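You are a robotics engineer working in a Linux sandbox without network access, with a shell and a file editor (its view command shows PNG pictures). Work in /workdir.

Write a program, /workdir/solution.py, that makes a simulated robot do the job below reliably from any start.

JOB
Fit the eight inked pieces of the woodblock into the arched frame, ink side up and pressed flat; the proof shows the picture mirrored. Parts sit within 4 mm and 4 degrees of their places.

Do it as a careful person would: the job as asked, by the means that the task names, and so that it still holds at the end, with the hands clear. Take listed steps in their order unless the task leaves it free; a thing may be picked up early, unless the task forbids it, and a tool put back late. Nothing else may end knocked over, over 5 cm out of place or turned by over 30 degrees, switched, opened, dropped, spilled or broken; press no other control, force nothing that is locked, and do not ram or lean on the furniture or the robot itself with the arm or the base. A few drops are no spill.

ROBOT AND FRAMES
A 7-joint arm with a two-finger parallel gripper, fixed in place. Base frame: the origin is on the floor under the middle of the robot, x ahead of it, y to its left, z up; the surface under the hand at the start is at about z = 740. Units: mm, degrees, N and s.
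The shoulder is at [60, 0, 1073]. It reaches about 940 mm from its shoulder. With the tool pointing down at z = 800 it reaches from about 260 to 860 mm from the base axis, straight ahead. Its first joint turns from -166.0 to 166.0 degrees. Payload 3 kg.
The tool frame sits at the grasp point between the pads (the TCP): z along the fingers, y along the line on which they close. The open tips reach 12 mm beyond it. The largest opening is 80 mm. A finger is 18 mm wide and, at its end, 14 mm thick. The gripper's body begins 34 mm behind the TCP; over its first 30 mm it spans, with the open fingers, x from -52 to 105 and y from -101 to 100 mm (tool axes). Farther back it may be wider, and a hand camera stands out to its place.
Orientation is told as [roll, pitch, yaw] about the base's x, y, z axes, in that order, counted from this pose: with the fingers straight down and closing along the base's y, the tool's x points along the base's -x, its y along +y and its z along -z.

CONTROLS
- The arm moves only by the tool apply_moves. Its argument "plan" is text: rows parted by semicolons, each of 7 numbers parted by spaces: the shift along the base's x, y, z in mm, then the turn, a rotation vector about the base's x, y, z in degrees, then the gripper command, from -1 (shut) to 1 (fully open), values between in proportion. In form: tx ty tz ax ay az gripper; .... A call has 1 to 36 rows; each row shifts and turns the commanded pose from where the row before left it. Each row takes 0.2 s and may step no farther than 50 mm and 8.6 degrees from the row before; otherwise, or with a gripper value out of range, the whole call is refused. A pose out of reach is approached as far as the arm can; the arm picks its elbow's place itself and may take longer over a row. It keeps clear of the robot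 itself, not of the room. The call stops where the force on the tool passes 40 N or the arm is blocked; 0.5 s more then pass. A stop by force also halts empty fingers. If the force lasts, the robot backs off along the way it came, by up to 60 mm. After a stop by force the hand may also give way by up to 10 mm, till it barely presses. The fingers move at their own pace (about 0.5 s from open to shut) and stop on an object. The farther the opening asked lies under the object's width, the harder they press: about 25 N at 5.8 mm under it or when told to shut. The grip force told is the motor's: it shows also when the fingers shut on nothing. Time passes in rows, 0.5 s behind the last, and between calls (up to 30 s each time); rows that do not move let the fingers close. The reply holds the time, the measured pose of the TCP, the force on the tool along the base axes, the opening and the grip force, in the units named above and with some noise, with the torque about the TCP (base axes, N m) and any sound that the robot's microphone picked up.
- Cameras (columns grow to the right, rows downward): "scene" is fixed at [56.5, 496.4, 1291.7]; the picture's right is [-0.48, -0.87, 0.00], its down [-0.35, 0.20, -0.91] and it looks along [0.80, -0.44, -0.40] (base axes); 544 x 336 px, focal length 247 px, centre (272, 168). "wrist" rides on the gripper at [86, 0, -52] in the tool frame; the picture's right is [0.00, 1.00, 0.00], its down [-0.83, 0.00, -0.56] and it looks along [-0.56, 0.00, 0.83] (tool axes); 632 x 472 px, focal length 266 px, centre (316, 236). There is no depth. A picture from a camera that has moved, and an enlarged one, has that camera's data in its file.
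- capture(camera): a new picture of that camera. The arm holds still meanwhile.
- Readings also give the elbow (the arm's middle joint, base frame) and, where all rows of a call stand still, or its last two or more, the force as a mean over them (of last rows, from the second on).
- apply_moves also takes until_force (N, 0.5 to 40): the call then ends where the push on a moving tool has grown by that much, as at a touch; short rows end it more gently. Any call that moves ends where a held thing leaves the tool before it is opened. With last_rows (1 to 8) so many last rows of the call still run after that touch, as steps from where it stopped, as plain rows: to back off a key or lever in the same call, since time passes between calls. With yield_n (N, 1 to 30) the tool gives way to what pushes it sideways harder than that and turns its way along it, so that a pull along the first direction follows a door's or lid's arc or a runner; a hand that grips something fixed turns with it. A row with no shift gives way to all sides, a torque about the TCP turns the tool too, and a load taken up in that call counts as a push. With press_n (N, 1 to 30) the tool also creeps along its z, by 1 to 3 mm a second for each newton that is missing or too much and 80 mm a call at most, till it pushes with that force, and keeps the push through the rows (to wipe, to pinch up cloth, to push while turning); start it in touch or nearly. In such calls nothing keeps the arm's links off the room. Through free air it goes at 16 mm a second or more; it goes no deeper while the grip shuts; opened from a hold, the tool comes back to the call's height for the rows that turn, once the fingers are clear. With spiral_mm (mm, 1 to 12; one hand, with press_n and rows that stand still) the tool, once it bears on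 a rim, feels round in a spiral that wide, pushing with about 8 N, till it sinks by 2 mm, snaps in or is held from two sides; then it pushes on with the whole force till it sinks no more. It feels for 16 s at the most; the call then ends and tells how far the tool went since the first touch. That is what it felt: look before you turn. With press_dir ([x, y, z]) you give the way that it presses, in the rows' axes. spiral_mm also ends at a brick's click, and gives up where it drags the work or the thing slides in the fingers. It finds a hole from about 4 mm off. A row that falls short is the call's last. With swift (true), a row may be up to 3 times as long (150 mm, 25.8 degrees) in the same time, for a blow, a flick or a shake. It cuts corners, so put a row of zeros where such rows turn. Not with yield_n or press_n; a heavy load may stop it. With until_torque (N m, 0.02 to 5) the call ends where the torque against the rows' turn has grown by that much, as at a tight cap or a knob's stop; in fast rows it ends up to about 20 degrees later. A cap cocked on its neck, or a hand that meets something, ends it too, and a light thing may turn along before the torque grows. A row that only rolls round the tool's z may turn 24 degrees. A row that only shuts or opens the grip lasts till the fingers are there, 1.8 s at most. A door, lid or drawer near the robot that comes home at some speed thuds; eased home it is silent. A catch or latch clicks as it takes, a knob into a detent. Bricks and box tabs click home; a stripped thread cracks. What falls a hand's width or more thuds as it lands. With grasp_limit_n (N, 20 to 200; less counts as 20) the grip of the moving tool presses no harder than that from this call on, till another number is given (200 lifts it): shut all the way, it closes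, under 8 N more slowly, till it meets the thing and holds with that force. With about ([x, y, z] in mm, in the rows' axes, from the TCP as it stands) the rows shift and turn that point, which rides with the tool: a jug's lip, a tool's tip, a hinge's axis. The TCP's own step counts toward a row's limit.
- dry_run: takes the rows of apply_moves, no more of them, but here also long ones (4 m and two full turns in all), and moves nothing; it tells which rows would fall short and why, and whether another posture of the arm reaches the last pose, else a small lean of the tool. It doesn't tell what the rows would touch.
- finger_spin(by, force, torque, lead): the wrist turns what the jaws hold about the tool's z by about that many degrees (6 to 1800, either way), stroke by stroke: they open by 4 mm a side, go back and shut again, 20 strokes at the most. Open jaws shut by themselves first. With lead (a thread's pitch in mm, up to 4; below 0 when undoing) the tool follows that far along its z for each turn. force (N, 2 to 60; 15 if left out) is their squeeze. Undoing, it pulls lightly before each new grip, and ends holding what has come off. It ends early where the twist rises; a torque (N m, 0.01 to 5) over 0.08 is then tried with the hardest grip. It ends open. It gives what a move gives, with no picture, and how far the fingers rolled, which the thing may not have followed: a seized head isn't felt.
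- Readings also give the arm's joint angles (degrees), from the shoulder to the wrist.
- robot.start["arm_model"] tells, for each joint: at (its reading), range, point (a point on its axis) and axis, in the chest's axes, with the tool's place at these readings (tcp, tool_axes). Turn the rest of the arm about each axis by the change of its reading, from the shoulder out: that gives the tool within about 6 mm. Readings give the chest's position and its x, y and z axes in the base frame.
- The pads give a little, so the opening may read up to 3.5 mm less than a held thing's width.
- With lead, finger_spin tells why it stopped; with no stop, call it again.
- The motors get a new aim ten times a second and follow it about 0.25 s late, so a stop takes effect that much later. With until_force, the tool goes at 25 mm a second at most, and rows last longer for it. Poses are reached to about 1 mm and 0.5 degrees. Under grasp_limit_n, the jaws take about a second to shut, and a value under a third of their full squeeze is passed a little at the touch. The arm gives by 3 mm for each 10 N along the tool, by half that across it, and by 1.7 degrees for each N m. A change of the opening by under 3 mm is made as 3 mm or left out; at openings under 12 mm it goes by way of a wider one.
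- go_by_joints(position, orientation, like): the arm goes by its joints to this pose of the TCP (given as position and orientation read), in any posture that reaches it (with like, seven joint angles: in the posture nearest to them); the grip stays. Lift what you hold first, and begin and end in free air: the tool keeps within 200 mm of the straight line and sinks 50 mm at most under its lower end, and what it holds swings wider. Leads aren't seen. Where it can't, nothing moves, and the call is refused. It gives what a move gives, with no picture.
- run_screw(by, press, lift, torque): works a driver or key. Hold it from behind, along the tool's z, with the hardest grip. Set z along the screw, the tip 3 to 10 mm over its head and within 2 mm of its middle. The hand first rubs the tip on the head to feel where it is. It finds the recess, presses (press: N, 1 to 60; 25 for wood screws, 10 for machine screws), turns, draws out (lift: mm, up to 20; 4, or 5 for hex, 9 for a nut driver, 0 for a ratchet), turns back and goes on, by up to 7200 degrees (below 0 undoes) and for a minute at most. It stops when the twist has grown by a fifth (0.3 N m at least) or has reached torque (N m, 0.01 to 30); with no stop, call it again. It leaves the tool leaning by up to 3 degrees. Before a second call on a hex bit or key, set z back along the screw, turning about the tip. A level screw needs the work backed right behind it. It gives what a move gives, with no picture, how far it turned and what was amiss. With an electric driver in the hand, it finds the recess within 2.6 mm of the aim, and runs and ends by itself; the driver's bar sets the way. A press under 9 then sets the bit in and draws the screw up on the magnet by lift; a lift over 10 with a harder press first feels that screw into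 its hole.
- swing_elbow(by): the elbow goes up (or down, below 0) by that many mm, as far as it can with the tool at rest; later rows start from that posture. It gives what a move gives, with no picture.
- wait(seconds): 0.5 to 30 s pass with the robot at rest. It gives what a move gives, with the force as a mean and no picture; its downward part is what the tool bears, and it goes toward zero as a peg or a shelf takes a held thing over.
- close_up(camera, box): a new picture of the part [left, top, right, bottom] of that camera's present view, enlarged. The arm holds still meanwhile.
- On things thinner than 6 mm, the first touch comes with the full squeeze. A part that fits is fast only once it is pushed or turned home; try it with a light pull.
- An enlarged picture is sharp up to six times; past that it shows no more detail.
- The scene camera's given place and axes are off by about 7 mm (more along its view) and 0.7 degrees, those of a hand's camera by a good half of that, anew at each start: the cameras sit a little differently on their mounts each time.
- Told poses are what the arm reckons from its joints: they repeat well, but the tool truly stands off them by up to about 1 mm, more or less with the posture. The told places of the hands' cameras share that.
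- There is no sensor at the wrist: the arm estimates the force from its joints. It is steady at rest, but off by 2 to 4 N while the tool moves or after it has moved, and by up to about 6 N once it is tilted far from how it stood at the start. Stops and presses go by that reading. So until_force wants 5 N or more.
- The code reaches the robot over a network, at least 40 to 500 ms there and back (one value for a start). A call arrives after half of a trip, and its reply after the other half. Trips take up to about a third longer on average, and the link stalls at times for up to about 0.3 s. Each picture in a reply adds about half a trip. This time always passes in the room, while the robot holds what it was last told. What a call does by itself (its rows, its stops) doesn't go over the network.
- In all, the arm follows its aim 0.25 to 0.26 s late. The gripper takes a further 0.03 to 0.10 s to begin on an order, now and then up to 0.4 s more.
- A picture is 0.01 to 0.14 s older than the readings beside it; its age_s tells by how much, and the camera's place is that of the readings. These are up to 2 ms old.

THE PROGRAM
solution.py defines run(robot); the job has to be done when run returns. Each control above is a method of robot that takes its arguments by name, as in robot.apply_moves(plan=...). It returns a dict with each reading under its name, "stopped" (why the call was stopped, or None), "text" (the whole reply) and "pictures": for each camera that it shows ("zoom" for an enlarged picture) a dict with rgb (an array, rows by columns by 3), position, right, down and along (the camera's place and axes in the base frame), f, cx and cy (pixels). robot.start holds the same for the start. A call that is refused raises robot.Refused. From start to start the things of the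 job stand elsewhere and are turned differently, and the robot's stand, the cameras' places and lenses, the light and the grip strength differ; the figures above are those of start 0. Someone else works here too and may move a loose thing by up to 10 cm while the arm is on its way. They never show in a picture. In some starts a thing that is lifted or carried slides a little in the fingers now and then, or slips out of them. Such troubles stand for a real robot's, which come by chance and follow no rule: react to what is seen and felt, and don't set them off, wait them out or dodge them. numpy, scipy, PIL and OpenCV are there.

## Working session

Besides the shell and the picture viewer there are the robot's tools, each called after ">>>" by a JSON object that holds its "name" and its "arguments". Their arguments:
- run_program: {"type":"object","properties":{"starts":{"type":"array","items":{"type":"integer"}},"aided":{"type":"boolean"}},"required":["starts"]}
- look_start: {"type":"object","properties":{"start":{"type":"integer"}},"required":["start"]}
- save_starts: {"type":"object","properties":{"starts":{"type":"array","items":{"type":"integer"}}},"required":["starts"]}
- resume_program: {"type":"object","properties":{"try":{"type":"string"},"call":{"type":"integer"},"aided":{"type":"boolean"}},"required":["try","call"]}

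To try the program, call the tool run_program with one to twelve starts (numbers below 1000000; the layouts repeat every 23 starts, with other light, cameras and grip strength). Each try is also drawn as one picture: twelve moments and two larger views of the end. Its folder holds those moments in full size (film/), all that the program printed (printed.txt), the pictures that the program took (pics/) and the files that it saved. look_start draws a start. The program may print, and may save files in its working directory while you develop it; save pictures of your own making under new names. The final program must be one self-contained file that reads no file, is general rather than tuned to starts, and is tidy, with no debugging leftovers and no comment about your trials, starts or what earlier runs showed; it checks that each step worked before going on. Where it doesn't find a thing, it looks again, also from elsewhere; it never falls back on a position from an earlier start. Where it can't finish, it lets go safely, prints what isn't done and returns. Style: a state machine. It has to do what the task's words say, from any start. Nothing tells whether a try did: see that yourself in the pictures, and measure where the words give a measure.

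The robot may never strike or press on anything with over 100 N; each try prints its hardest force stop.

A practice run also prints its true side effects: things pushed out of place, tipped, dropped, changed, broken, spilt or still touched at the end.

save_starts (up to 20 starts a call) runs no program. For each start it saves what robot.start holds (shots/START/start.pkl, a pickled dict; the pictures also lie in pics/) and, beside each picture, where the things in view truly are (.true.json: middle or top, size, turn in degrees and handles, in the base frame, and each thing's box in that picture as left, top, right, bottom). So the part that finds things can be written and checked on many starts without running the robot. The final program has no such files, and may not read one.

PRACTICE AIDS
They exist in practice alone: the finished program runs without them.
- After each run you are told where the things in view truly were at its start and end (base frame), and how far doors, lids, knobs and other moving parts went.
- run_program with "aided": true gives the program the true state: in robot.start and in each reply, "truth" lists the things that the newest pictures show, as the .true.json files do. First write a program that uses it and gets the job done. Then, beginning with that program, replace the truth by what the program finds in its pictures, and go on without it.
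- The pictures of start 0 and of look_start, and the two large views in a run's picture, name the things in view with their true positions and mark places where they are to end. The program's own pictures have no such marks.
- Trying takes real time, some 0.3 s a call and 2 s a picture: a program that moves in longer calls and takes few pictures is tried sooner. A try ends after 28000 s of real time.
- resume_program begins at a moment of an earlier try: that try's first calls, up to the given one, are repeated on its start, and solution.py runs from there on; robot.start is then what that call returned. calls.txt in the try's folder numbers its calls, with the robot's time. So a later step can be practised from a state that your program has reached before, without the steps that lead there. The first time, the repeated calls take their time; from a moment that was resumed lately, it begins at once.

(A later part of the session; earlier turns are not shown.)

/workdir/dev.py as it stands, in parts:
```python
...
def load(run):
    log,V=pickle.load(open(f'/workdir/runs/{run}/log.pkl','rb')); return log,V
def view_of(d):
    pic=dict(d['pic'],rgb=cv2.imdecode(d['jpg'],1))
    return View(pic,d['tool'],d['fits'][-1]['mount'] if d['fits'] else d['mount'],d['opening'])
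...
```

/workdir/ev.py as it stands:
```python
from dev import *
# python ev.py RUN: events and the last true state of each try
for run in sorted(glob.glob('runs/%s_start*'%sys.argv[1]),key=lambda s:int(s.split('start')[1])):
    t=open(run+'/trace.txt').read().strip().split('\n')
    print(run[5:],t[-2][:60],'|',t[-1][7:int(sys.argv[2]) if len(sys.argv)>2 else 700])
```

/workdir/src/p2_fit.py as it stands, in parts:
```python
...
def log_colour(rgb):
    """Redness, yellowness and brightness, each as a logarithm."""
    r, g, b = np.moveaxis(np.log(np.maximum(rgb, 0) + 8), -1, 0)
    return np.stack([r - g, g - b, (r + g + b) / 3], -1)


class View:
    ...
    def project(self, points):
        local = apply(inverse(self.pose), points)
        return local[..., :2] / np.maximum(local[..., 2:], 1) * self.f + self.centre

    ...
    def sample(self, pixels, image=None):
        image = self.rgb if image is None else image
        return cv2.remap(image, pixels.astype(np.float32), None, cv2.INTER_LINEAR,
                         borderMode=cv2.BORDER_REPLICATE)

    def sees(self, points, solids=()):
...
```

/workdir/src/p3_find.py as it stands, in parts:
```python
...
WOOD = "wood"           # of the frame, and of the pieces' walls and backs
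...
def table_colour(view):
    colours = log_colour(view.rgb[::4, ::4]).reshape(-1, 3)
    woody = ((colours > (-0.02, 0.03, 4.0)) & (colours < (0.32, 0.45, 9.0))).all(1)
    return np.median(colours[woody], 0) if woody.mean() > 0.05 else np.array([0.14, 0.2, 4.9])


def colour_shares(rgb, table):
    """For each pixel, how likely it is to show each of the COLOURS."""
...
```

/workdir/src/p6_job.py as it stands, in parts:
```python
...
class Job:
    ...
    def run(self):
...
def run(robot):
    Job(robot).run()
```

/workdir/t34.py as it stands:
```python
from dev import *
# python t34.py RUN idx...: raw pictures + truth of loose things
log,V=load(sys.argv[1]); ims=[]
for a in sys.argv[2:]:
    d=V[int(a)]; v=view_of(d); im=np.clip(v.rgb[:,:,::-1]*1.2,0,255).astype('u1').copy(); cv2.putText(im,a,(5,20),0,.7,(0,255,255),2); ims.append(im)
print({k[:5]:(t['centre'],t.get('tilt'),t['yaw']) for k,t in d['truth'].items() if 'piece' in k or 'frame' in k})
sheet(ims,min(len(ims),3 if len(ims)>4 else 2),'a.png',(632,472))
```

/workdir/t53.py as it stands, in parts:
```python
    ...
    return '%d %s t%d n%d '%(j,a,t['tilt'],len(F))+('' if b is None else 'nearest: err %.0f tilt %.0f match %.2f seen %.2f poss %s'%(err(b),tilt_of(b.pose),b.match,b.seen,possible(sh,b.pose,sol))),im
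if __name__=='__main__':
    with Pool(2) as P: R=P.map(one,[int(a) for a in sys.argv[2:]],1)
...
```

>>> {"name": "run_program", "arguments": {"starts": [38,41,74,43,44,45,46,47,48,50], "aided": true}}

```text
start 38: the program ran to its end; ended at 679 s after 365 calls; force stops 0; side effects: none; picture: runs/017_start38/film.png
truly, at the start (base frame, mm): arched block frame middle [622.0, 14.0, 762.0], turned -90.0 degrees; street piece middle [451.0, 276.0, 751.0], turned 57.0 degrees; gabled house piece middle [685.0, 388.0, 763.0], turned 23.0 degrees; stepped house piece middle [753.0, -286.0, 763.0], turned 148.0 degrees; low house piece middle [776.0, 65.0, 763.0], turned -110.0 degrees; tree piece middle [519.0, -173.0, 761.0], turned 180.0 degrees; sun piece middle [629.0, -350.0, 763.0], turned 91.0 degrees; day sky piece middle [763.0, 235.0, 763.0], turned -45.0 degrees; evening sky piece middle [800.0, -134.0, 763.0], turned -57.0 degrees; inking board middle [679.0, 14.0, 746.0], turned -90.0 degrees
truly, at the end (base frame, mm): arched block frame middle [623.0, 14.0, 762.0], turned -90.0 degrees; street piece middle [566.0, 13.0, 772.0], turned -90.0 degrees; gabled house piece middle [609.0, 89.0, 772.0], turned -90.0 degrees; stepped house piece middle [611.0, 43.0, 772.0], turned -89.0 degrees; low house piece middle [603.0, -7.0, 772.0], turned -89.0 degrees; tree piece middle [615.0, -59.0, 772.0], turned -90.0 degrees; sun piece middle [648.0, -5.0, 772.0], turned -89.0 degrees; day sky piece middle [661.0, 54.0, 772.0], turned -90.0 degrees; evening sky piece middle [664.0, -46.0, 772.0], turned -90.0 degrees; inking board middle [680.0, 14.0, 746.0], turned -90.0 degrees; woodcut proof middle [1009.0, 191.0, 860.0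], turned -69.0 degrees; yellow t-shirt middle [998.0, -130.0, 762.0], its own corners (two of the hem, then the upper outer ends) [[1049.0, -107.0, 743.0], [994.0, -136.0, 742.0], [966.0, -68.0, 741.0], [1042.0, -245.0, 741.0]], the middle of its top edge [953.0, -165.0, 742.0], 22% lying open
seated 8 pics 105 real 821 press:tree>check choose:tree>nudge nudge:tree>check DROP:day  recover:day >find_pieces DROP:even recover:even>find_pieces take:even>set_aside set_aside:even>find_pieces take:even>set_aside set_aside:even>push_over push_over:even>find_pieces DROP:sun recover:sun>find_pieces

start 41: the program ran to its end; ended at 872 s after 422 calls; force stops 0; side effects: none; picture: runs/017_start41/film.png
truly, at the start (base frame, mm): arched block frame middle [618.0, -100.0, 762.0], turned -90.0 degrees; street piece middle [547.0, 155.0, 763.0], turned 88.0 degrees; gabled house piece middle [471.0, 197.0, 751.0], turned -40.0 degrees; stepped house piece middle [791.0, -462.0, 763.0], turned 15.0 degrees; low house piece middle [660.0, 90.0, 763.0], turned -107.0 degrees; tree piece middle [479.0, -335.0, 751.0], turned 9.0 degrees; sun piece middle [698.0, -429.0, 763.0], turned 83.0 degrees; day sky piece middle [782.0, 131.0, 763.0], turned -10.0 degrees; evening sky piece middle [775.0, -19.0, 763.0], turned 48.0 degrees
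truly, at the end (base frame, mm): arched block frame middle [618.0, -100.0, 762.0], turned -90.0 degrees; street piece middle [562.0, -101.0, 772.0], turned -90.0 degrees; gabled house piece middle [606.0, -24.0, 772.0], turned -90.0 degrees; stepped house piece middle [608.0, -70.0, 772.0], turned -90.0 degrees; low house piece middle [598.0, -120.0, 772.0], turned -90.0 degrees; tree piece middle [610.0, -173.0, 772.0], turned -90.0 degrees; sun piece middle [643.0, -120.0, 772.0], turned -89.0 degrees; day sky piece middle [657.0, -60.0, 772.0], turned -90.0 degrees; evening sky piece middle [660.0, -160.0, 772.0], turned -90.0 degrees; inking board middle [675.0, -100.0, 746.0], turned -90.0 degrees; woodcut proof middle [977.0, 65.0, 860.0], turned -88.0 degrees; yellow t-shirt middle [998.0, -230.0, 762.0], its own corners (two of the hem, then the upper outer ends) [[1049.0, -207.0, 743.0], [994.0, -236.0, 742.0], [966.0, -168.0, 741.0], [1042.0, -345.0, 741.0]], the middle of its top edge [953.0, -265.0, 742.0], 22% lying open
seated 8 pics 140 real 1045 approach:gabl>find_pieces DROP:tree recover:tree>find_pieces take:tree>set_aside set_aside:tree>find_pieces take:tree>set_aside set_aside:tree>push_over push_over:tree>find_pieces DROP:step recover:step>find_pieces press:step>check choose:step>nudge nudge:step>check DROP:sun

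start 74: the program ran to its end; ended at 909 s after 460 calls; force stops 0; side effects: none; picture: runs/017_start74/film.png
truly, at the start (base frame, mm): arched block frame middle [627.0, -48.0, 762.0], turned -90.0 degrees; street piece middle [498.0, 205.0, 753.0], turned 88.0 degrees; gabled house piece middle [663.0, 356.0, 758.0], turned 27.0 degrees; stepped house piece middle [784.0, -333.0, 763.0], turned 148.0 degrees; low house piece middle [800.0, 21.0, 763.0], turned -85.0 degrees; tree piece middle [464.0, -233.0, 751.0], turned -160.0 degrees; sun piece middle [584.0, -413.0, 763.0], turned 143.0 degrees; day sky piece middle [780.0, 188.0, 763.0], turned 180.0 degrees; evening sky piece middle [821.0, -119.0, 763.0], turned 140.0 degrees; inking board middle [684.0, -48.0, 746.0], turned -90.0 degrees
truly, at the end (base frame, mm): arched block frame middle [627.0, -48.0, 762.0], turned -90.0 degrees; street piece middle [571.0, -47.0, 772.0], turned -90.0 degrees; gabled house piece middle [615.0, 29.0, 772.0], turned -90.0 degrees; stepped house piece middle [618.0, -19.0, 772.0], turned -91.0 degrees; low house piece middle [608.0, -68.0, 772.0], turned -90.0 degrees; tree piece middle [618.0, -121.0, 772.0], turned -90.0 degrees; sun piece middle [653.0, -68.0, 772.0], turned -90.0 degrees; day sky piece middle [666.0, -8.0, 772.0], turned -91.0 degrees; evening sky piece middle [668.0, -108.0, 772.0], turned -91.0 degrees; inking board middle [684.0, -48.0, 746.0], turned -90.0 degrees; yellow t-shirt middle [998.0, -180.0, 762.0], its own corners (two of the hem, then the upper outer ends) [[1049.0, -157.0, 743.0], [994.0, -186.0, 742.0], [966.0, -118.0, 741.0], [1042.0, -295.0, 741.0]], the middle of its top edge [953.0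, -215.0, 742.0], 22% lying open; woodcut proof middle [1005.0, 179.0, 860.0], turned -77.0 degrees
seated 8 pics 154 real 1133 take:stre>set_aside set_aside:stre>push_over push_over:stre>find_pieces recover:tree>find_pieces press:tree>check choose:tree>nudge nudge:tree>check DROP:step recover:step>find_pieces align:low >put_back put_back:low >find_pieces carry:day !slip recover:day >find_pieces carry:day !slip

start 43: the program ran to its end; ended at 972 s after 483 calls; force stops 0; side effects: none; picture: runs/017_start43/film.png
truly, at the start (base frame, mm): arched block frame middle [568.0, 200.0, 762.0], turned -90.0 degrees; street piece middle [473.0, 531.0, 763.0], turned 66.0 degrees; gabled house piece middle [581.0, 463.0, 763.0], turned 18.0 degrees; stepped house piece middle [591.0, -92.0, 763.0], turned 100.0 degrees; low house piece middle [754.0, 204.0, 763.0], turned -2.0 degrees; tree piece middle [417.0, 283.0, 751.0], turned 35.0 degrees; sun piece middle [437.0, -88.0, 751.0], turned -44.0 degrees; day sky piece middle [713.0, 426.0, 763.0], turned -126.0 degrees; evening sky piece middle [787.0, 106.0, 761.0], turned -43.0 degrees
truly, at the end (base frame, mm): arched block frame middle [568.0, 200.0, 762.0], turned -90.0 degrees; street piece middle [512.0, 200.0, 772.0], turned -90.0 degrees; gabled house piece middle [556.0, 277.0, 772.0], turned -90.0 degrees; stepped house piece middle [559.0, 230.0, 772.0], turned -90.0 degrees; low house piece middle [548.0, 181.0, 772.0], turned -91.0 degrees; tree piece middle [560.0, 127.0, 772.0], turned -90.0 degrees; sun piece middle [595.0, 180.0, 772.0], turned -90.0 degrees; day sky piece middle [608.0, 240.0, 772.0], turned -90.0 degrees; evening sky piece middle [609.0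, 140.0, 772.0], turned -91.0 degrees; inking board middle [625.0, 200.0, 746.0], turned -90.0 degrees; yellow t-shirt middle [948.0, 70.0, 762.0], its own corners (two of the hem, then the upper outer ends) [[999.0, 93.0, 743.0], [944.0, 64.0, 742.0], [916.0, 132.0, 741.0], [992.0, -45.0, 741.0]], the middle of its top edge [903.0, 35.0, 742.0], 22% lying open
seated 8 pics 169 real 1210 lower:stre>align DROP:step recover:step>find_pieces press:step>check DROP:low  recover:low >find_pieces choose:step>nudge nudge:step>check DROP:day  recover:day >find_pieces take:day >set_aside set_aside:day >find_pieces take:day >set_aside set_aside:day >push_over

start 44: the program ran to its end; ended at 969 s after 477 calls; force stops 0; side effects: none; picture: runs/017_start44/film.png
truly, at the start (base frame, mm): arched block frame middle [503.0, 448.0, 762.0], turned -46.0 degrees; street piece middle [215.0, 647.0, 763.0], turned -2.0 degrees; gabled house piece middle [304.0, 768.0, 763.0], turned -31.0 degrees; stepped house piece middle [620.0, 130.0, 757.0], turned -66.0 degrees; low house piece middle [555.0, 619.0, 763.0], turned -74.0 degrees; tree piece middle [457.0, 258.0, 751.0], turned 110.0 degrees; sun piece middle [776.0, 137.0, 751.0], turned 101.0 degrees; day sky piece middle [406.0, 692.0, 763.0], turned -118.0 degrees; evening sky piece middle [709.0, 503.0, 763.0], turned -43.0 degrees; inking board middle [545.0, 487.0, 746.0], turned -46.0 degrees
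truly, at the end (base frame, mm): arched block frame middle [503.0, 448.0, 762.0], turned -46.0 degrees; street piece middle [462.0, 409.0, 772.0], turned -47.0 degrees; gabled house piece middle [442.0, 495.0, 772.0], turned -46.0 degrees; stepped house piece middle [476.0, 462.0, 772.0], turned -46.0 degrees; low house piece middle [503.0, 420.0, 772.0], turned -46.0 degrees; tree piece middle [548.0, 390.0, 772.0], turned -46.0 degrees; sun piece middle [535.0, 451.0, 772.0], turned -46.0 degrees; day sky piece middle [504.0, 504.0, 772.0], turned -47.0 degrees; evening sky piece middle [575.0, 433.0, 772.0], turned -46.0 degrees; inking board middle [545.0, 488.0, 746.0], turned -46.0 degrees; woodcut proof middle [641.0, 844.0, 860.0], turned -31.0 degrees; yellow t-shirt middle [868.0, 614.0, 762.0], its own corners (two of the hem, then the upper outer ends) [[888.0, 666.0, 743.0], [870.0, 607.0, 742.0], [802.0, 635.0, 741.0], [981.0, 564.0, 741.0]], the middle of its top edge [861.0, 557.0, 742.0], 22% lying open
seated 8 pics 160 real 1162 DROP:gabl recover:gabl>find_pieces press:tree>check choose:tree>nudge nudge:tree>check DROP:low  recover:low >find_pieces take:low >set_aside set_aside:low >push_over push_over:low >find_pieces press:day >check DROP:even recover:even>find_pieces take:even>set_aside

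start 45: the program ran to its end; ended at 4685 s after 2082 calls; force stops 0; side effects: none; picture: runs/017_start45/film.png
truly, at the start (base frame, mm): arched block frame middle [575.0, 66.0, 762.0], turned -89.0 degrees; street piece middle [477.0, 379.0, 763.0], turned -112.0 degrees; gabled house piece middle [572.0, 414.0, 763.0], turned -180.0 degrees; stepped house piece middle [717.0, -259.0, 763.0], turned -68.0 degrees; low house piece middle [704.0, 147.0, 763.0], turned -8.0 degrees; tree piece middle [407.0, 30.0, 751.0], turned 31.0 degrees; sun piece middle [661.0, -346.0, 751.0], turned 32.0 degrees; day sky piece middle [711.0, 293.0, 763.0], turned -67.0 degrees; evening sky piece middle [608.0, -162.0, 763.0], turned 24.0 degrees
truly, at the end (base frame, mm): arched block frame middle [575.0, 66.0, 762.0], turned -88.0 degrees; street piece middle [519.0, 64.0, 772.0], turned -88.0 degrees; gabled house piece middle [561.0, 142.0, 772.0], turned -88.0 degrees; stepped house piece middle [583.0, 96.0, 772.0], turned -89.0 degrees; low house piece middle [555.0, 45.0, 772.0], turned -88.0 degrees; tree piece middle [569.0, -8.0, 772.0], turned -88.0 degrees; sun piece middle [601.0, 46.0, 772.0], turned -88.0 degrees; day sky piece middle [664.0, 190.0, 763.0], turned -75.0 degrees; evening sky piece middle [618.0, 7.0, 772.0], turned -88.0 degrees; inking board middle [632.0, 67.0, 746.0], turned -89.0 degrees; yellow t-shirt middle [948.0, -80.0, 762.0], its own corners (two of the hem, then the upper outer ends) [[999.0, -57.0, 743.0], [944.0, -86.0, 742.0], [916.0, -18.0, 741.0], [992.0, -195.0, 741.0]], the middle of its top edge [903.0, -115.0, 742.0], 22% lying open; woodcut proof middle [949.0, 316.0, 860.0], turned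 -105.0 degrees
seated 5 pics 784 real 5940 close_in:gabl>approach approach:gabl>find_pieces DROP:tree recover:tree>find_pieces close_in:tree>approach approach:tree!stop recover:tree>find_pieces take:tree>set_aside set_aside:tree>find_pieces take:tree>set_aside set_aside:tree>push_over push_over:tree>find_pieces take:tree>set_aside set_aside:tree>push_over

start 46: the program ran to its end; ended at 3035 s after 1576 calls; force stops 0; side effects: none; picture: runs/017_start46/film.png
truly, at the start (base frame, mm): arched block frame middle [599.0, -46.0, 762.0], turned 8.0 degrees; street piece middle [541.0, 292.0, 763.0], turned -88.0 degrees; gabled house piece middle [619.0, 237.0, 763.0], turned -23.0 degrees; stepped house piece middle [629.0, -346.0, 763.0], turned 125.0 degrees; low house piece middle [649.0, 119.0, 763.0], turned 170.0 degrees; tree piece middle [509.0, -297.0, 760.0], turned 167.0 degrees; sun piece middle [787.0, -404.0, 763.0], turned -53.0 degrees; day sky piece middle [762.0, 205.0, 763.0], turned 118.0 degrees; evening sky piece middle [804.0, 25.0, 763.0], turned 55.0 degrees; inking board middle [675.0, -50.0, 746.0], turned -90.0 degrees
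truly, at the end (base frame, mm): arched block frame middle [600.0, -46.0, 762.0], turned 8.0 degrees; street piece middle [608.0, -103.0, 772.0], turned 8.0 degrees; gabled house piece middle [526.0, -69.0, 772.0], turned 7.0 degrees; stepped house piece middle [573.0, -61.0, 772.0], turned 7.0 degrees; low house piece middle [623.0, -64.0, 772.0], turned 7.0 degrees; tree piece middle [674.0, -46.0, 772.0], turned 7.0 degrees; sun piece middle [616.0, -19.0, 772.0], turned 7.0 degrees; day sky piece middle [555.0, -13.0, 772.0], turned 8.0 degrees; evening sky piece middle [654.0, 2.0, 772.0], turned 8.0 degrees; inking board middle [675.0, -50.0, 746.0], turned -90.0 degrees; yellow t-shirt middle [998.0, -180.0, 762.0], its own corners (two of the hem, then the upper outer ends) [[1049.0, -157.0, 743.0], [994.0, -186.0, 742.0], [966.0, -118.0, 741.0], [1042.0, -295.0, 741.0]], the middle of its top edge [953.0, -215.0, 742.0], 22% lying open
seated 8 pics 675 real 3422 DROP:gabl recover:gabl>find_pieces lower:tree>align lower:tree>align lower:tree>put_back put_back:tree>find_pieces unwind close_in:tree>approach approach:tree>find_pieces lower:tree>align lower:tree>align lower:tree>put_back put_back:tree>find_pieces lower:tree>align

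start 47: the program ran to its end; ended at 1179 s after 473 calls; force stops 1, the hardest at 40 N; side effects: none; picture: runs/017_start47/film.png
truly, at the start (base frame, mm): arched block frame middle [618.0, -100.0, 762.0], turned -90.0 degrees; street piece middle [503.0, 149.0, 761.0], turned 39.0 degrees; gabled house piece middle [634.0, 291.0, 760.0], turned -53.0 degrees; stepped house piece middle [498.0, -416.0, 759.0], turned 68.0 degrees; low house piece middle [644.0, 76.0, 763.0], turned -40.0 degrees; tree piece middle [480.0, -294.0, 751.0], turned 172.0 degrees; sun piece middle [552.0, -500.0, 758.0], turned -5.0 degrees; day sky piece middle [788.0, 133.0, 763.0], turned 44.0 degrees; evening sky piece middle [686.0, -301.0, 763.0], turned 16.0 degrees; inking board middle [675.0, -100.0, 746.0], turned -90.0 degrees
truly, at the end (base frame, mm): arched block frame middle [617.0, -100.0, 762.0], turned -90.0 degrees; street piece middle [560.0, -101.0, 772.0], turned -90.0 degrees; gabled house piece middle [604.0, -24.0, 772.0], turned -90.0 degrees; stepped house piece middle [606.0, -70.0, 772.0], turned -90.0 degrees; low house piece middle [597.0, -119.0, 772.0], turned -90.0 degrees; tree piece middle [609.0, -172.0, 772.0], turned -90.0 degrees; sun piece middle [644.0, -119.0, 772.0], turned -89.0 degrees; day sky piece middle [656.0, -59.0, 772.0], turned -89.0 degrees; evening sky piece middle [659.0, -159.0, 772.0], turned -89.0 degrees; inking board middle [675.0, -100.0, 746.0], turned -90.0 degrees; yellow t-shirt middle [998.0, -230.0, 762.0], its own corners (two of the hem, then the upper outer ends) [[1049.0, -207.0, 743.0], [994.0, -236.0, 742.0], [966.0, -168.0, 741.0], [1042.0, -345.0, 741.0]], the middle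 of its top edge [953.0, -265.0, 742.0], 22% lying open; woodcut proof middle [982.0, 152.0, 860.0], turned -92.0 degrees
seated 8 pics 136 real 1306 align:stre!slip recover:stre>find_pieces press:stre>check choose:stre>nudge nudge:stre>check choose:stre>nudge nudge:stre>check choose:stre>nudge nudge:stre>check choose:stre>nudge nudge:stre>check choose:stre>nudge nudge:stre>check choose:stre>nudge

start 48: the program ran to its end; ended at 911 s after 512 calls; force stops 0; side effects: none; picture: runs/017_start48/film.png
truly, at the start (base frame, mm): arched block frame middle [568.0, 50.0, 762.0], turned -90.0 degrees; street piece middle [452.0, 305.0, 761.0], turned 126.0 degrees; gabled house piece middle [553.0, 458.0, 757.0], turned -66.0 degrees; stepped house piece middle [726.0, -255.0, 763.0], turned -141.0 degrees; low house piece middle [730.0, 18.0, 763.0], turned -135.0 degrees; tree piece middle [425.0, 15.0, 751.0], turned -18.0 degrees; sun piece middle [459.0, -291.0, 760.0], turned -173.0 degrees; day sky piece middle [657.0, 276.0, 763.0], turned -53.0 degrees; evening sky piece middle [699.0, -75.0, 763.0], turned -91.0 degrees; inking board middle [625.0, 50.0, 746.0], turned -90.0 degrees
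truly, at the end (base frame, mm): arched block frame middle [568.0, 50.0, 762.0], turned -90.0 degrees; street piece middle [512.0, 50.0, 772.0], turned -90.0 degrees; gabled house piece middle [555.0, 127.0, 772.0], turned -90.0 degrees; stepped house piece middle [558.0, 79.0, 772.0], turned -90.0 degrees; low house piece middle [548.0, 30.0, 772.0], turned -90.0 degrees; tree piece middle [560.0, -23.0, 772.0], turned -90.0 degrees; sun piece middle [593.0, 30.0, 772.0], turned -90.0 degrees; day sky piece middle [606.0, 90.0, 772.0], turned -90.0 degrees; evening sky piece middle [609.0, -11.0, 772.0], turned -90.0 degrees; inking board middle [625.0, 50.0, 746.0], turned -90.0 degrees; yellow t-shirt middle [948.0, -80.0, 762.0], its own corners (two of the hem, then the upper outer ends) [[999.0, -57.0, 743.0], [944.0, -86.0, 742.0], [916.0, -18.0, 741.0], [992.0, -195.0, 741.0]], the middle of its top edge [903.0, -115.0, 742.0], 22% lying open; woodcut proof middle [959.0, 250.0, 860.0], turned -93.0 degrees
seated 8 pics 205 real 1184 close_in:stre>approach approach:stre>find_pieces take:stre!slip recover:stre>find_pieces DROP:stre recover:stre>find_pieces press:stre>check choose:stre>nudge nudge:stre>check DROP:gabl recover:gabl>find_pieces approach:gabl>drag drag:gabl>find_pieces take:gabl!slip

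start 50: the program ran to its end; ended at 938 s after 484 calls; force stops 0; side effects: none; picture: runs/017_start50/film.png
truly, at the start (base frame, mm): arched block frame middle [587.0, -101.0, 762.0], turned 73.0 degrees; street piece middle [471.0, 179.0, 759.0], turned 174.0 degrees; gabled house piece middle [616.0, 204.0, 763.0], turned -5.0 degrees; stepped house piece middle [678.0, -509.0, 757.0], turned -101.0 degrees; low house piece middle [744.0, -156.0, 763.0], turned 0.0 degrees; tree piece middle [483.0, -349.0, 751.0], turned 167.0 degrees; sun piece middle [554.0, -487.0, 761.0], turned -97.0 degrees; day sky piece middle [741.0, 150.0, 763.0], turned 82.0 degrees; evening sky piece middle [668.0, -309.0, 763.0], turned 94.0 degrees
truly, at the end (base frame, mm): arched block frame middle [587.0, -101.0, 762.0], turned 73.0 degrees; street piece middle [642.0, -117.0, 772.0], turned 73.0 degrees; gabled house piece middle [577.0, -177.0, 772.0], turned 73.0 degrees; stepped house piece middle [588.0, -132.0, 772.0], turned 73.0 degrees; low house piece middle [613.0, -88.0, 772.0], turned 73.0 degrees; tree piece middle [618.0, -33.0, 772.0], turned 73.0 degrees; sun piece middle [570.0, -74.0, 772.0], turned 73.0 degrees; day sky piece middle [539.0, -128.0, 772.0], turned 73.0 degrees; evening sky piece middle [566.0, -31.0, 772.0], turned 73.0 degrees; inking board middle [675.0, -100.0, 746.0], turned -90.0 degrees; woodcut proof middle [959.0, 134.0, 860.0], turned -84.0 degrees; yellow t-shirt middle [998.0, -230.0, 762.0], its own corners (two of the hem, then the upper outer ends) [[1049.0, -207.0, 743.0], [994.0, -236.0, 742.0], [966.0, -168.0, 741.0], [1042.0, -345.0, 741.0]], the middle of its top edge [953.0, -265.0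, 742.0], 22% lying open
seated 8 pics 168 real 1187 DROP:stre recover:stre>find_pieces take:stre>set_aside set_aside:stre>find_pieces lower:stre>align DROP:tree recover:tree>find_pieces take:tree>set_aside set_aside:tree>find_pieces take:tree>set_aside set_aside:tree>push_over push_over:tree>find_pieces DROP:low  recover:low >find_pieces
```

```bash
cd /workdir; python ev.py 017 2600 | grep "start45\|start46\|start47\|start74" | sed 's/>find_pieces/>fp/g; s/set_aside/sa/g; s/push_over/po/g; s/put_back/pb/g; s/approach/ap/g' | cut -c1-1700
```

```text
017_start45 Not seated: stepped house, low house, day sky | close_in:gabl>ap ap:gabl>fp DROP:tree recover:tree>fp close_in:tree>ap ap:tree!stop recover:tree>fp take:tree>sa sa:tree>fp take:tree>sa sa:tree>po po:tree>fp take:tree>sa sa:tree>po po:tree>fp carry:step!slip recover:step>fp align:step>pb pb:step!slip recover:step>fp ap:step>choose ap:step>choose ap:step>choose ap:step>choose ap:step>choose ap:step>choose ap:step>choose ap:step>choose ap:step>choose ap:step>choose ap:step>choose ap:step>choose ap:step>choose ap:step>choose unwind ap:step>choose ap:step>choose ap:step>choose ap:step>choose DROP:low  recover:low >fp take:low >sa sa:low >fp take:low >sa sa:low >po po:low >fp lower:low >align lower:low >align lower:low >pb pb:low >fp lower:low >align lower:low >align lower:low >pb pb:low >fp lower:low >align lower:low >align lower:low >pb pb:low >fp lower:low >align lower:low >align lower:low >pb pb:low >fp take:low !slip recover:low >fp lower:day >align lower:day >align lower:day >pb pb:day >fp lower:day >align lower:day >align lower:day >pb pb:day >fp lower:day >align lower:day >align lower:day >pb pb:day >fp lower:day >align lower:day >align lower:day >pb pb:day >fp lower:day >align lower:day >align lower:day >pb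 pb:day >fp lower:day >align lower:day >align lower:day >pb pb:day >fp lower:day >align lower:day >align lower:day >pb pb:day >fp lower:day >align lower:day >align lower:day >pb pb:day >fp recover:sun>fp lower:sun>align lower:sun>align align:sun>pb pb:sun>fp lower:sun>align lower:sun>align lower:sun>pb pb:sun>fp carry:sun!slip recover:sun>fp lower:sun>align lower:sun>align lower:sun>pb pb:sun!slip recover:sun>fp lower:sun>align lower:sun>align lower:sun>p
017_start46 All eight pieces are seated. | DROP:gabl recover:gabl>fp lower:tree>align lower:tree>align lower:tree>pb pb:tree>fp unwind close_in:tree>ap ap:tree>fp lower:tree>align lower:tree>align lower:tree>pb pb:tree>fp lower:tree>align lower:tree>align lower:tree>pb pb:tree>fp lower:tree>align lower:tree>align lower:tree>pb pb:tree>fp lower:tree>align lower:tree>align lower:tree>pb pb:tree>fp lower:tree>align lower:tree>align lower:tree>pb pb:tree>fp lower:tree>align lower:tree>align lower:tree>pb pb:tree>fp lower:step>align lower:step>align lower:step>pb pb:step>fp lower:step>align lower:step>align lower:step>pb pb:step>fp lower:step>align lower:step>align lower:step>pb pb:step>fp lower:step>align lower:step>align lower:step>pb pb:step>fp lower:step>align lower:step>align lower:step>pb pb:step>fp lower:step>align lower:low >align lower:low >align lower:low >pb pb:low >fp take:gabl>sa sa:gabl>fp take:gabl>sa sa:gabl>po po:gabl>fp press:gabl>check choose:gabl>nudge nudge:gabl>check DROP:even recover:even>fp take:even>sa sa:even>fp take:even>sa sa:even>po po:even>fp DROP:sun recover:sun>fp
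017_start47 All eight pieces are seated. | align:stre!slip recover:stre>fp press:stre>check choose:stre>nudge nudge:stre>check choose:stre>nudge nudge:stre>check choose:stre>nudge nudge:stre>check choose:stre>nudge nudge:stre>check choose:stre>nudge nudge:stre>check choose:stre>nudge nudge:stre>check choose:stre>nudge nudge:stre>check choose:stre>nudge nudge:stre>check choose:stre>nudge nudge:stre>check choose:stre>nudge nudge:stre>check choose:stre>nudge nudge:stre>check choose:stre>nudge nudge:stre>check choose:stre>nudge nudge:stre>check choose:stre>nudge nudge:stre!stop recover:stre>fp choose:stre>nudge nudge:stre>check choose:stre>nudge nudge:stre>check choose:stre>nudge nudge:stre>check choose:stre>nudge nudge:stre>check recover:step>fp align:step>find_frame find_frame:step>carry DROP:day  recover:day >fp press:even>check choose:even>nudge nudge:even>check DROP:sun recover:sun>fp
017_start74 All eight pieces are seated. | take:stre>sa sa:stre>po po:stre>fp recover:tree>fp press:tree>check choose:tree>nudge nudge:tree>check DROP:step recover:step>fp align:low >pb pb:low >fp carry:day !slip recover:day >fp carry:day !slip recover:day >fp DROP:even recover:even>fp lower:even>align
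```

```bash
cd /workdir && cut -c1-260 runs/017_start46/trace.txt | awk '/DROP gab/{p=1} p' | grep -v "press_n\|find_pieces .* -> check" | head -48
```

```text
DROP gabled house [556.,-21.4,900.5] 45
[152] recover gabled house -> find_pieces
[247] check gabled house -> choose #58(fram 0.98/0.72)(stre 0.98/1.00 i0.68) fr [598.35,-46.27,7.31] off st[0.3,0.2,0.2]
[252] approach tree -> close_in #59(tree 0.95/1.00) piece [504.81,-295.82,769.79] tilt 20 r 534 grasp [-0.31,0.,3.] hd -90 lean 0 roll 0 w 53 c -1.9
[256] close_in tree -> take #60(tree 0.96/1.00)
     mv 9 [6.01,0.,-16.96] {'until_force': 8} -> [503.9, -295.9, 773.1] F [-1.3, 0.5, 0.0] w 65.0  
[261] take tree -> carry
[267] carry tree -> align #61(tree 0.92/0.77) inhand [0.39,-0.08,0.1,-0.29,-0.27,0.2] w 52.3
[271] align tree -> align #62(tree 0.98/0.77)(fram 0.89/0.52) err [0.16,1.33,-9.67,-0.12,0.25,-0.26] entry [0.,1.5] fr [598.87,-44.95,7.47]
[271] align tree -> lower #63(tree 0.97/0.77)(fram 0.87/0.45) err [-0.09,-0.96,0.21,0.02,-0.19,0.24] entry [0.,1.5] fr [598.79,-44.91,7.44]
     mv 11 [0.,0.,-11.] {'until_force': 7.0} -> [672.6, -45.4, 802.7] F [0.0, -0.1, -1.2] w 52.3  
     mv 16 [0.21,-0.96,-16.29] {'until_force': 7.0} -> [673.4, -45.8, 794.7] F [1.6, 0.2, 1.9] w 52.3 stopped in row 11: the force on the tool changed by as much as was ask 
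     mv 8 [-0.6,-0.57,-8.29] {'until_force': 14.0} -> [673.5, -46.1, 794.3] F [-0.6, 2.8, 14.6] w 52.3  
[281] lower tree -> align
[284] align tree -> align #64(tree 0.98/0.77)(fram 0.80/0.42) err [1.18,0.97,8.08,0.44,-0.05,0.12] entry [0.,1.5] fr [598.9,-44.92,7.5]
[284] align tree -> lower #65(tree 0.97/0.77)(fram 0.83/0.44) err [-0.32,-1.35,-0.04,-0.42,-0.36,0.07] entry [0.,1.5] fr [598.96,-44.85,7.31]
     mv 11 [0.,0.,-11.] {'until_force': 7.0} -> [673.1, -45.3, 802.9] F [1.9, 0.3, -0.7] w 52.3  
     mv 16 [-0.14,-1.14,-16.43] {'until_force': 7.0} -> [673.3, -46.1, 794.6] F [-1.3, 1.4, -0.1] w 52.3 stopped in row 13: the force on the tool changed by as much as was ask 
     mv 8 [-0.34,-0.33,-8.14] {'until_force': 14.0} -> [673.5, -46.3, 794.8] F [-1.5, 1.1, 2.8] w 52.3 stopped in row 8: the force on the tool changed by as much as was aske 
[295] lower tree -> align
[297] align tree -> align #66(tree 0.97/0.77)(fram 0.87/0.44) err [-0.35,0.27,0.42,-0.68,-0.18,0.3] entry [0.,1.5] fr [598.83,-45.05,7.53]
[300] align tree -> align #67(tree 0.97/0.77)(fram 0.87/0.45) err [-0.16,-2.25,-0.05,0.11,0.11,-0.19] entry [0.,1.5] fr [599.03,-45.19,7.34]
[300] align tree -> lower #68(tree 0.97/0.77)(fram 0.81/0.44) err [-0.25,-0.96,0.45,0.12,0.03,-0.19] entry [0.,1.5] fr [599.05,-44.63,7.35]
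     mv 11 [0.,0.,-11.] {'until_force': 7.0} -> [673.1, -45.5, 802.6] F [-0.1, 0.4, -1.3] w 52.3  
     mv 16 [-0.05,-0.67,-16.14] {'until_force': 7.0} -> [673.6, -45.2, 794.8] F [1.9, -0.3, 0.2] w 52.3 stopped in row 12: the force on the tool changed by as much as was ask 
     mv 8 [-0.55,-0.97,-8.34] {'until_force': 14.0} -> [673.5, -45.2, 794.7] F [1.0, 0.4, 1.3] w 52.3 stopped in row 8: the force on the tool changed by as much as was aske 
[310] lower tree -> put_back
     mv 11 [0.,0.,-22.96] {'until_force': 6} -> [503.7, -295.5, 773.2] F [-1.9, 0.7, 0.8] w 52.3 stopped in row 10: the force on the tool changed by as much as was ask 
[322] put_back tree -> find_pieces
[429] check tree -> choose #100(fram 1.00/0.75)(stre 0.98/1.00 i0.68) fr [598.6,-45.91,7.32] off st[0.3,-0.3,-0.]
     UNWIND [np.float64(-4.711407937428028), 10, 0, 107.0, 0, 93.3, -24.4] -> [4.7, 5.9, -9.7, 108.8, 0.8, 85.2, -0.3] None
[440] approach tree -> close_in #101(tree 0.94/0.99) piece [504.93,-293.77,769.66] tilt 19 r 533 grasp [-0.31,0.,3.] hd 90 lean 0 roll 0 w 53 c -1.8
[443] close_in tree -> approach #102(tree 0.04/0.99)
[445] approach tree -> find_pieces #103(tree 0.06/0.99)
[547] check tree -> choose #135(fram 0.99/0.73)(stre 0.98/1.00 i0.66) fr [598.44,-45.99,7.29] off st[0.3,-0.3,-0.]
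[552] approach tree -> close_in #136(tree 0.96/0.99) piece [438.39,-231.18,761.79] tilt 1 r 443 grasp [-0.31,0.,3.] hd 90 lean 0 roll 0 w 53 c -2.7
[554] close_in tree -> take #137(tree 0.91/0.99)
     mv 9 [-0.21,-0.13,-18.] {'until_force': 8} -> [439.0, -232.0, 764.8] F [1.5, 2.0, 0.6] w 65.0  
[559] take tree -> carry
[566] carry tree -> align #138(tree 0.90/0.76) inhand [0.69,-0.15,-0.14,-0.53,0.12,0.06] w 52.3
[571] align tree -> align #139(tree 0.91/0.77)(fram 0.94/0.54) err [1.23,-0.14,-10.47,0.23,0.11,0.17] entry [0.,1.] fr [599.44,-47.06,7.44]
[576] align tree -> align #140(tree 0.93/0.77)(fram 0.94/0.48) err [0.17,0.31,0.19,-0.05,-0.,-0.42] entry [0.,1.] fr [599.43,-46.93,7.39]
[578] align tree -> align #141(tree 0.91/0.77)(fram 0.93/0.47) err [-0.79,-0.31,0.01,0.25,-0.31,-0.23] entry [0.,1.] fr [599.38,-47.13,7.4]
[578] align tree -> lower #142(tree 0.94/0.77)(fram 0.93/0.48) err [-0.44,-1.19,-0.22,0.03,0.08,-0.04] entry [0.,1.] fr [599.49,-47.02,7.4]
     mv 11 [0.,0.,-11.] {'until_force': 7.0} -> [672.6, -45.2, 802.0] F [0.3, 0.7, 0.0] w 52.3  
     mv 17 [0.07,-1.19,-16.52] {'until_force': 7.0} -> [672.9, -45.8, 795.8] F [2.3, 0.1, 1.8] w 52.3 stopped in row 11: the force on the tool changed by as much as was ask 
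     mv 10 [-0.24,-0.59,-10.32] {'until_force': 14.0} -> [673.2, -45.8, 795.6] F [1.5, 0.9, -0.2] w 52.3 stopped in row 9: the force on the tool changed by as much as was aske 
[588] lower tree -> align
```

```bash
cd /workdir && grep "^\[2[34].\] find_pieces\|^\[24.\] find" runs/017_start46/trace.txt | cut -c1-1200; python t34.py 017_start46 28 29 30 31 58 63
```

```text
[241] find_pieces gabled house -> check #27 #28(tree 0.98/0.99 i0.74) #29(step 0.89/0.99 i0.79) #30(low  0.97/0.95 i0.72) #31(even 0.96/0.95 i0.90) #32(sun 0.98/0.62 i0.90) #33 #34 #35 #36 #37(day  0.92/0.80 i0.88) #38(gabl 0.43/0.99 i0.00) #39 #40 #41 #42 #43 #44 #45 #46 #47 #48 #49 #50 #51(gabl 0.67/0.99 i0.00) #52 #53 #54 #55 #56 #57
{'arche': ([599.0, -46.0, 762.0], 0, 8.0), 'stree': ([607.0, -102.0, 772.0], 0, 8.0), 'gable': ([621.0, -16.0, 772.0], 180, 166.0), 'stepp': ([629.0, -346.0, 763.0], 0, 125.0), 'low h': ([649.0, 119.0, 763.0], 0, 170.0), 'tree ': ([673.0, -44.0, 799.0], 0, 7.0), 'sun p': ([787.0, -404.0, 763.0], 0, -53.0), 'day s': ([762.0, 205.0, 763.0], 0, 118.0), 'eveni': ([804.0, 25.0, 763.0], 0, 55.0)}
```

View /workdir/v/a.png

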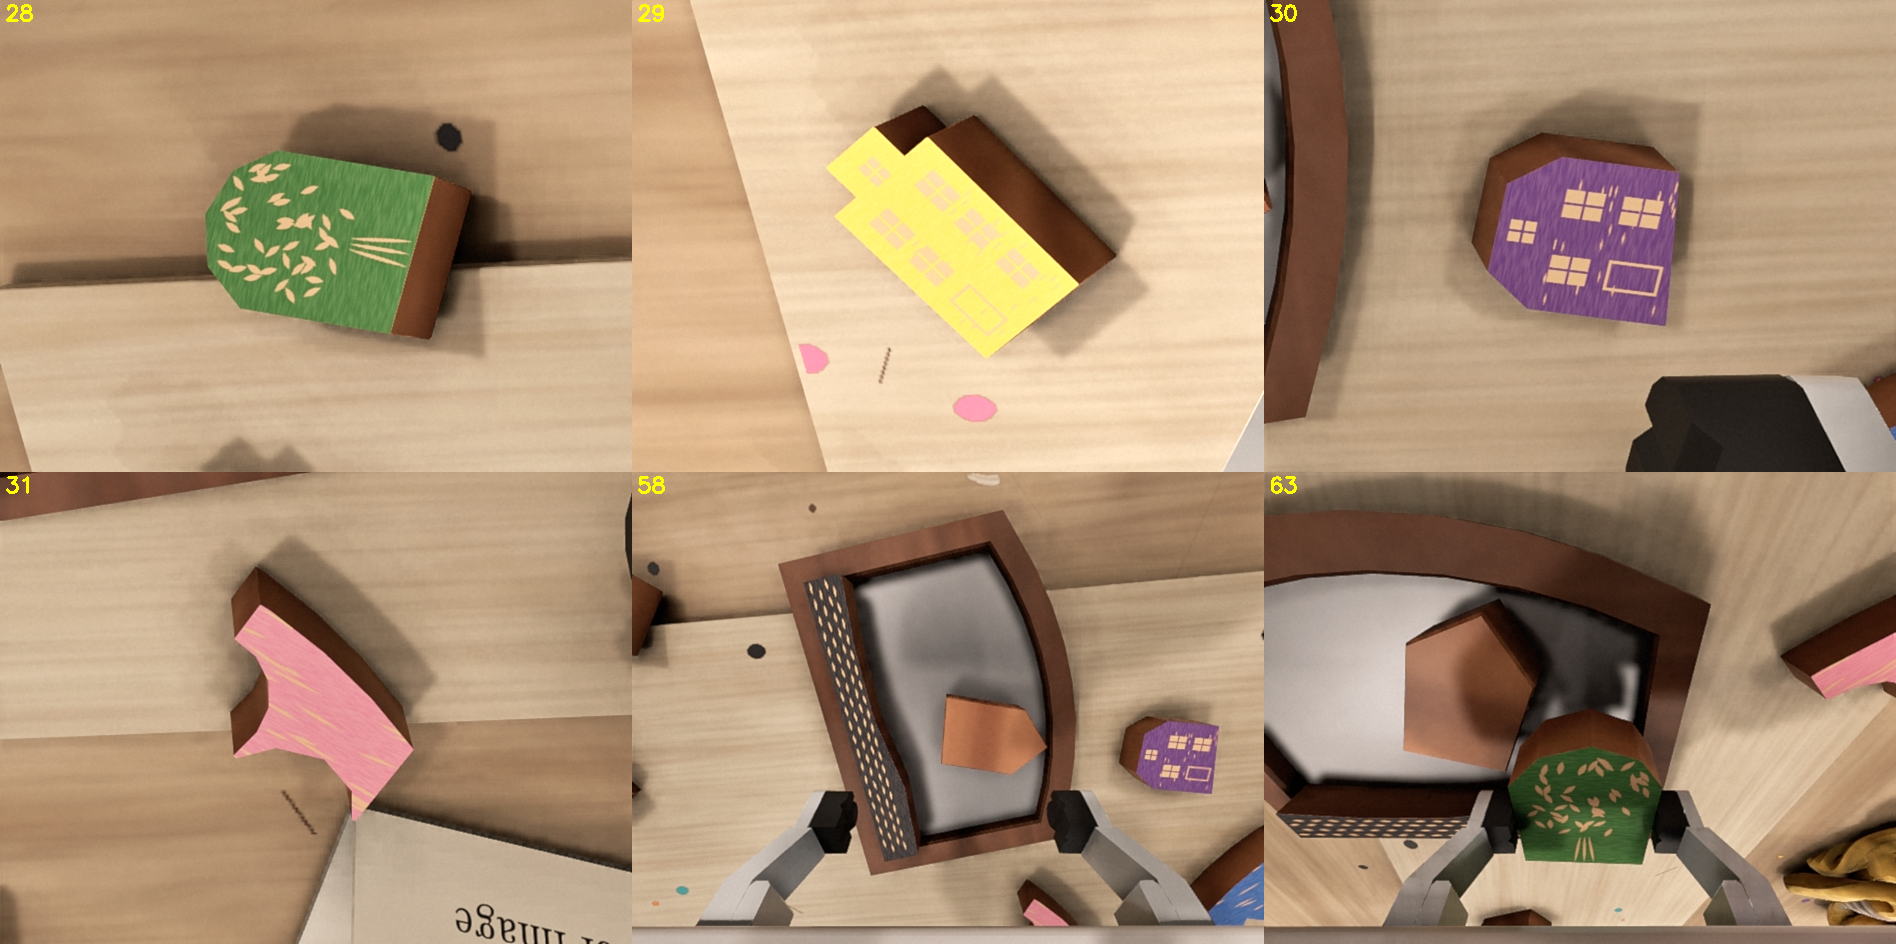

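```bash
cd /workdir && cat > t54.py <<'E'
from dev import *
from multiprocessing import Pool
# colours of the backs of upside-down pieces and of the table / board, relative to table_colour
def one(run):
    log,V=load(run[5:]); out=[]; n=0
    for i,d in enumerate(V):
        if not d['state'] or d['state'][0]!='find_pieces' or d['pic']['f']>300: continue
        fallen=[(k[:-6],t) for k,t in d['truth'].items() if k.endswith(' piece') and t['tilt']>80]
        if not fallen or n>=8: continue
        v=view_of(d); name,t=fallen[0]; c=np.array(t['centre'],float)
        if not v.sees(c+np.array([[30,0,0],[-30,0,0],[0,30,0],[0,-30,0],[0,0,0]])).all(): continue
        n+=1; g=(c+[0,0,11 if t['tilt']>170 else 0]+np.mgrid[-5:6:2.5,-5:6:2.5,:1].reshape(3,-1).T)[None]
        rgb=v.sample(v.project(g)); tc=table_colour(v); sh=colour_shares(rgb,tc)
        top=max(sh,key=lambda k:np.median(sh[k]))
        if top==name: continue
        out.append((run[5:],i,name,t['tilt'],np.median(log_colour(rgb)[0]-tc,0),np.median(sh[WOOD]),top,np.median(rgb[0],0)))
    return out
if __name__=='__main__':
    with Pool(2) as P: R=sum(P.map(one,sorted(glob.glob('runs/01[34567]_start*')),1),[])
    pickle.dump(R,open('backs.pkl','wb'))
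    C=np.array([r[4] for r in R]); print(len(R)); print(np.percentile(C,[2,10,50,90,98],axis=0))
    for r in R:
        if r[5]<.8: print(r[0].replace('_start',':'),r[1],r[2][:4],r[3],r[4],'%.2f'%r[5],r[6][:5],r[7])
E
python t54.py | cut -c1-120 | head -70
```

```text
201
[[ 0.15  0.05 -0.96]
 [ 0.18  0.08 -0.6 ]
 [ 0.23  0.12 -0.15]
 [ 0.34  0.2  -0.02]
 [ 0.41  0.27  0.11]]
013:25 36 tree 171 [ 0.19  0.17 -0.04] 0.74 wood [216.24 149.47 101.78]
013:25 70 tree 170 [ 0.19  0.17 -0.04] 0.73 wood [192.99 133.6   89.88]
013:33 46 stre 180 [ 0.21  0.16 -0.15] 0.80 wood [178.38 121.03  83.38]
015:25 28 stre 91 [ 0.23  0.18 -0.07] 0.66 wood [211.95 140.66  93.45]
016:25 91 even 86 [ 0.44 -0.12 -0.46] 0.00 gable [154.42  83.89  80.53]
016:25 95 even 86 [ 0.28  0.2  -0.29] 0.79 wood [156.79  98.77  65.08]
016:97 26 stre 90 [ 0.2   0.08 -0.1 ] 0.46 wood [169.07 113.88  81.27]
017:45 44 tree 180 [0.12 0.05 0.1 ] 0.76 wood [229.97 171.75 137.66]
017:45 83 tree 90 [ 0.28  0.2  -0.25] 0.71 wood [181.25 114.76  77.36]
017:50 72 tree 180 [ 0.2   0.17 -0.02] 0.73 wood [183.84 130.    89.  ]
```

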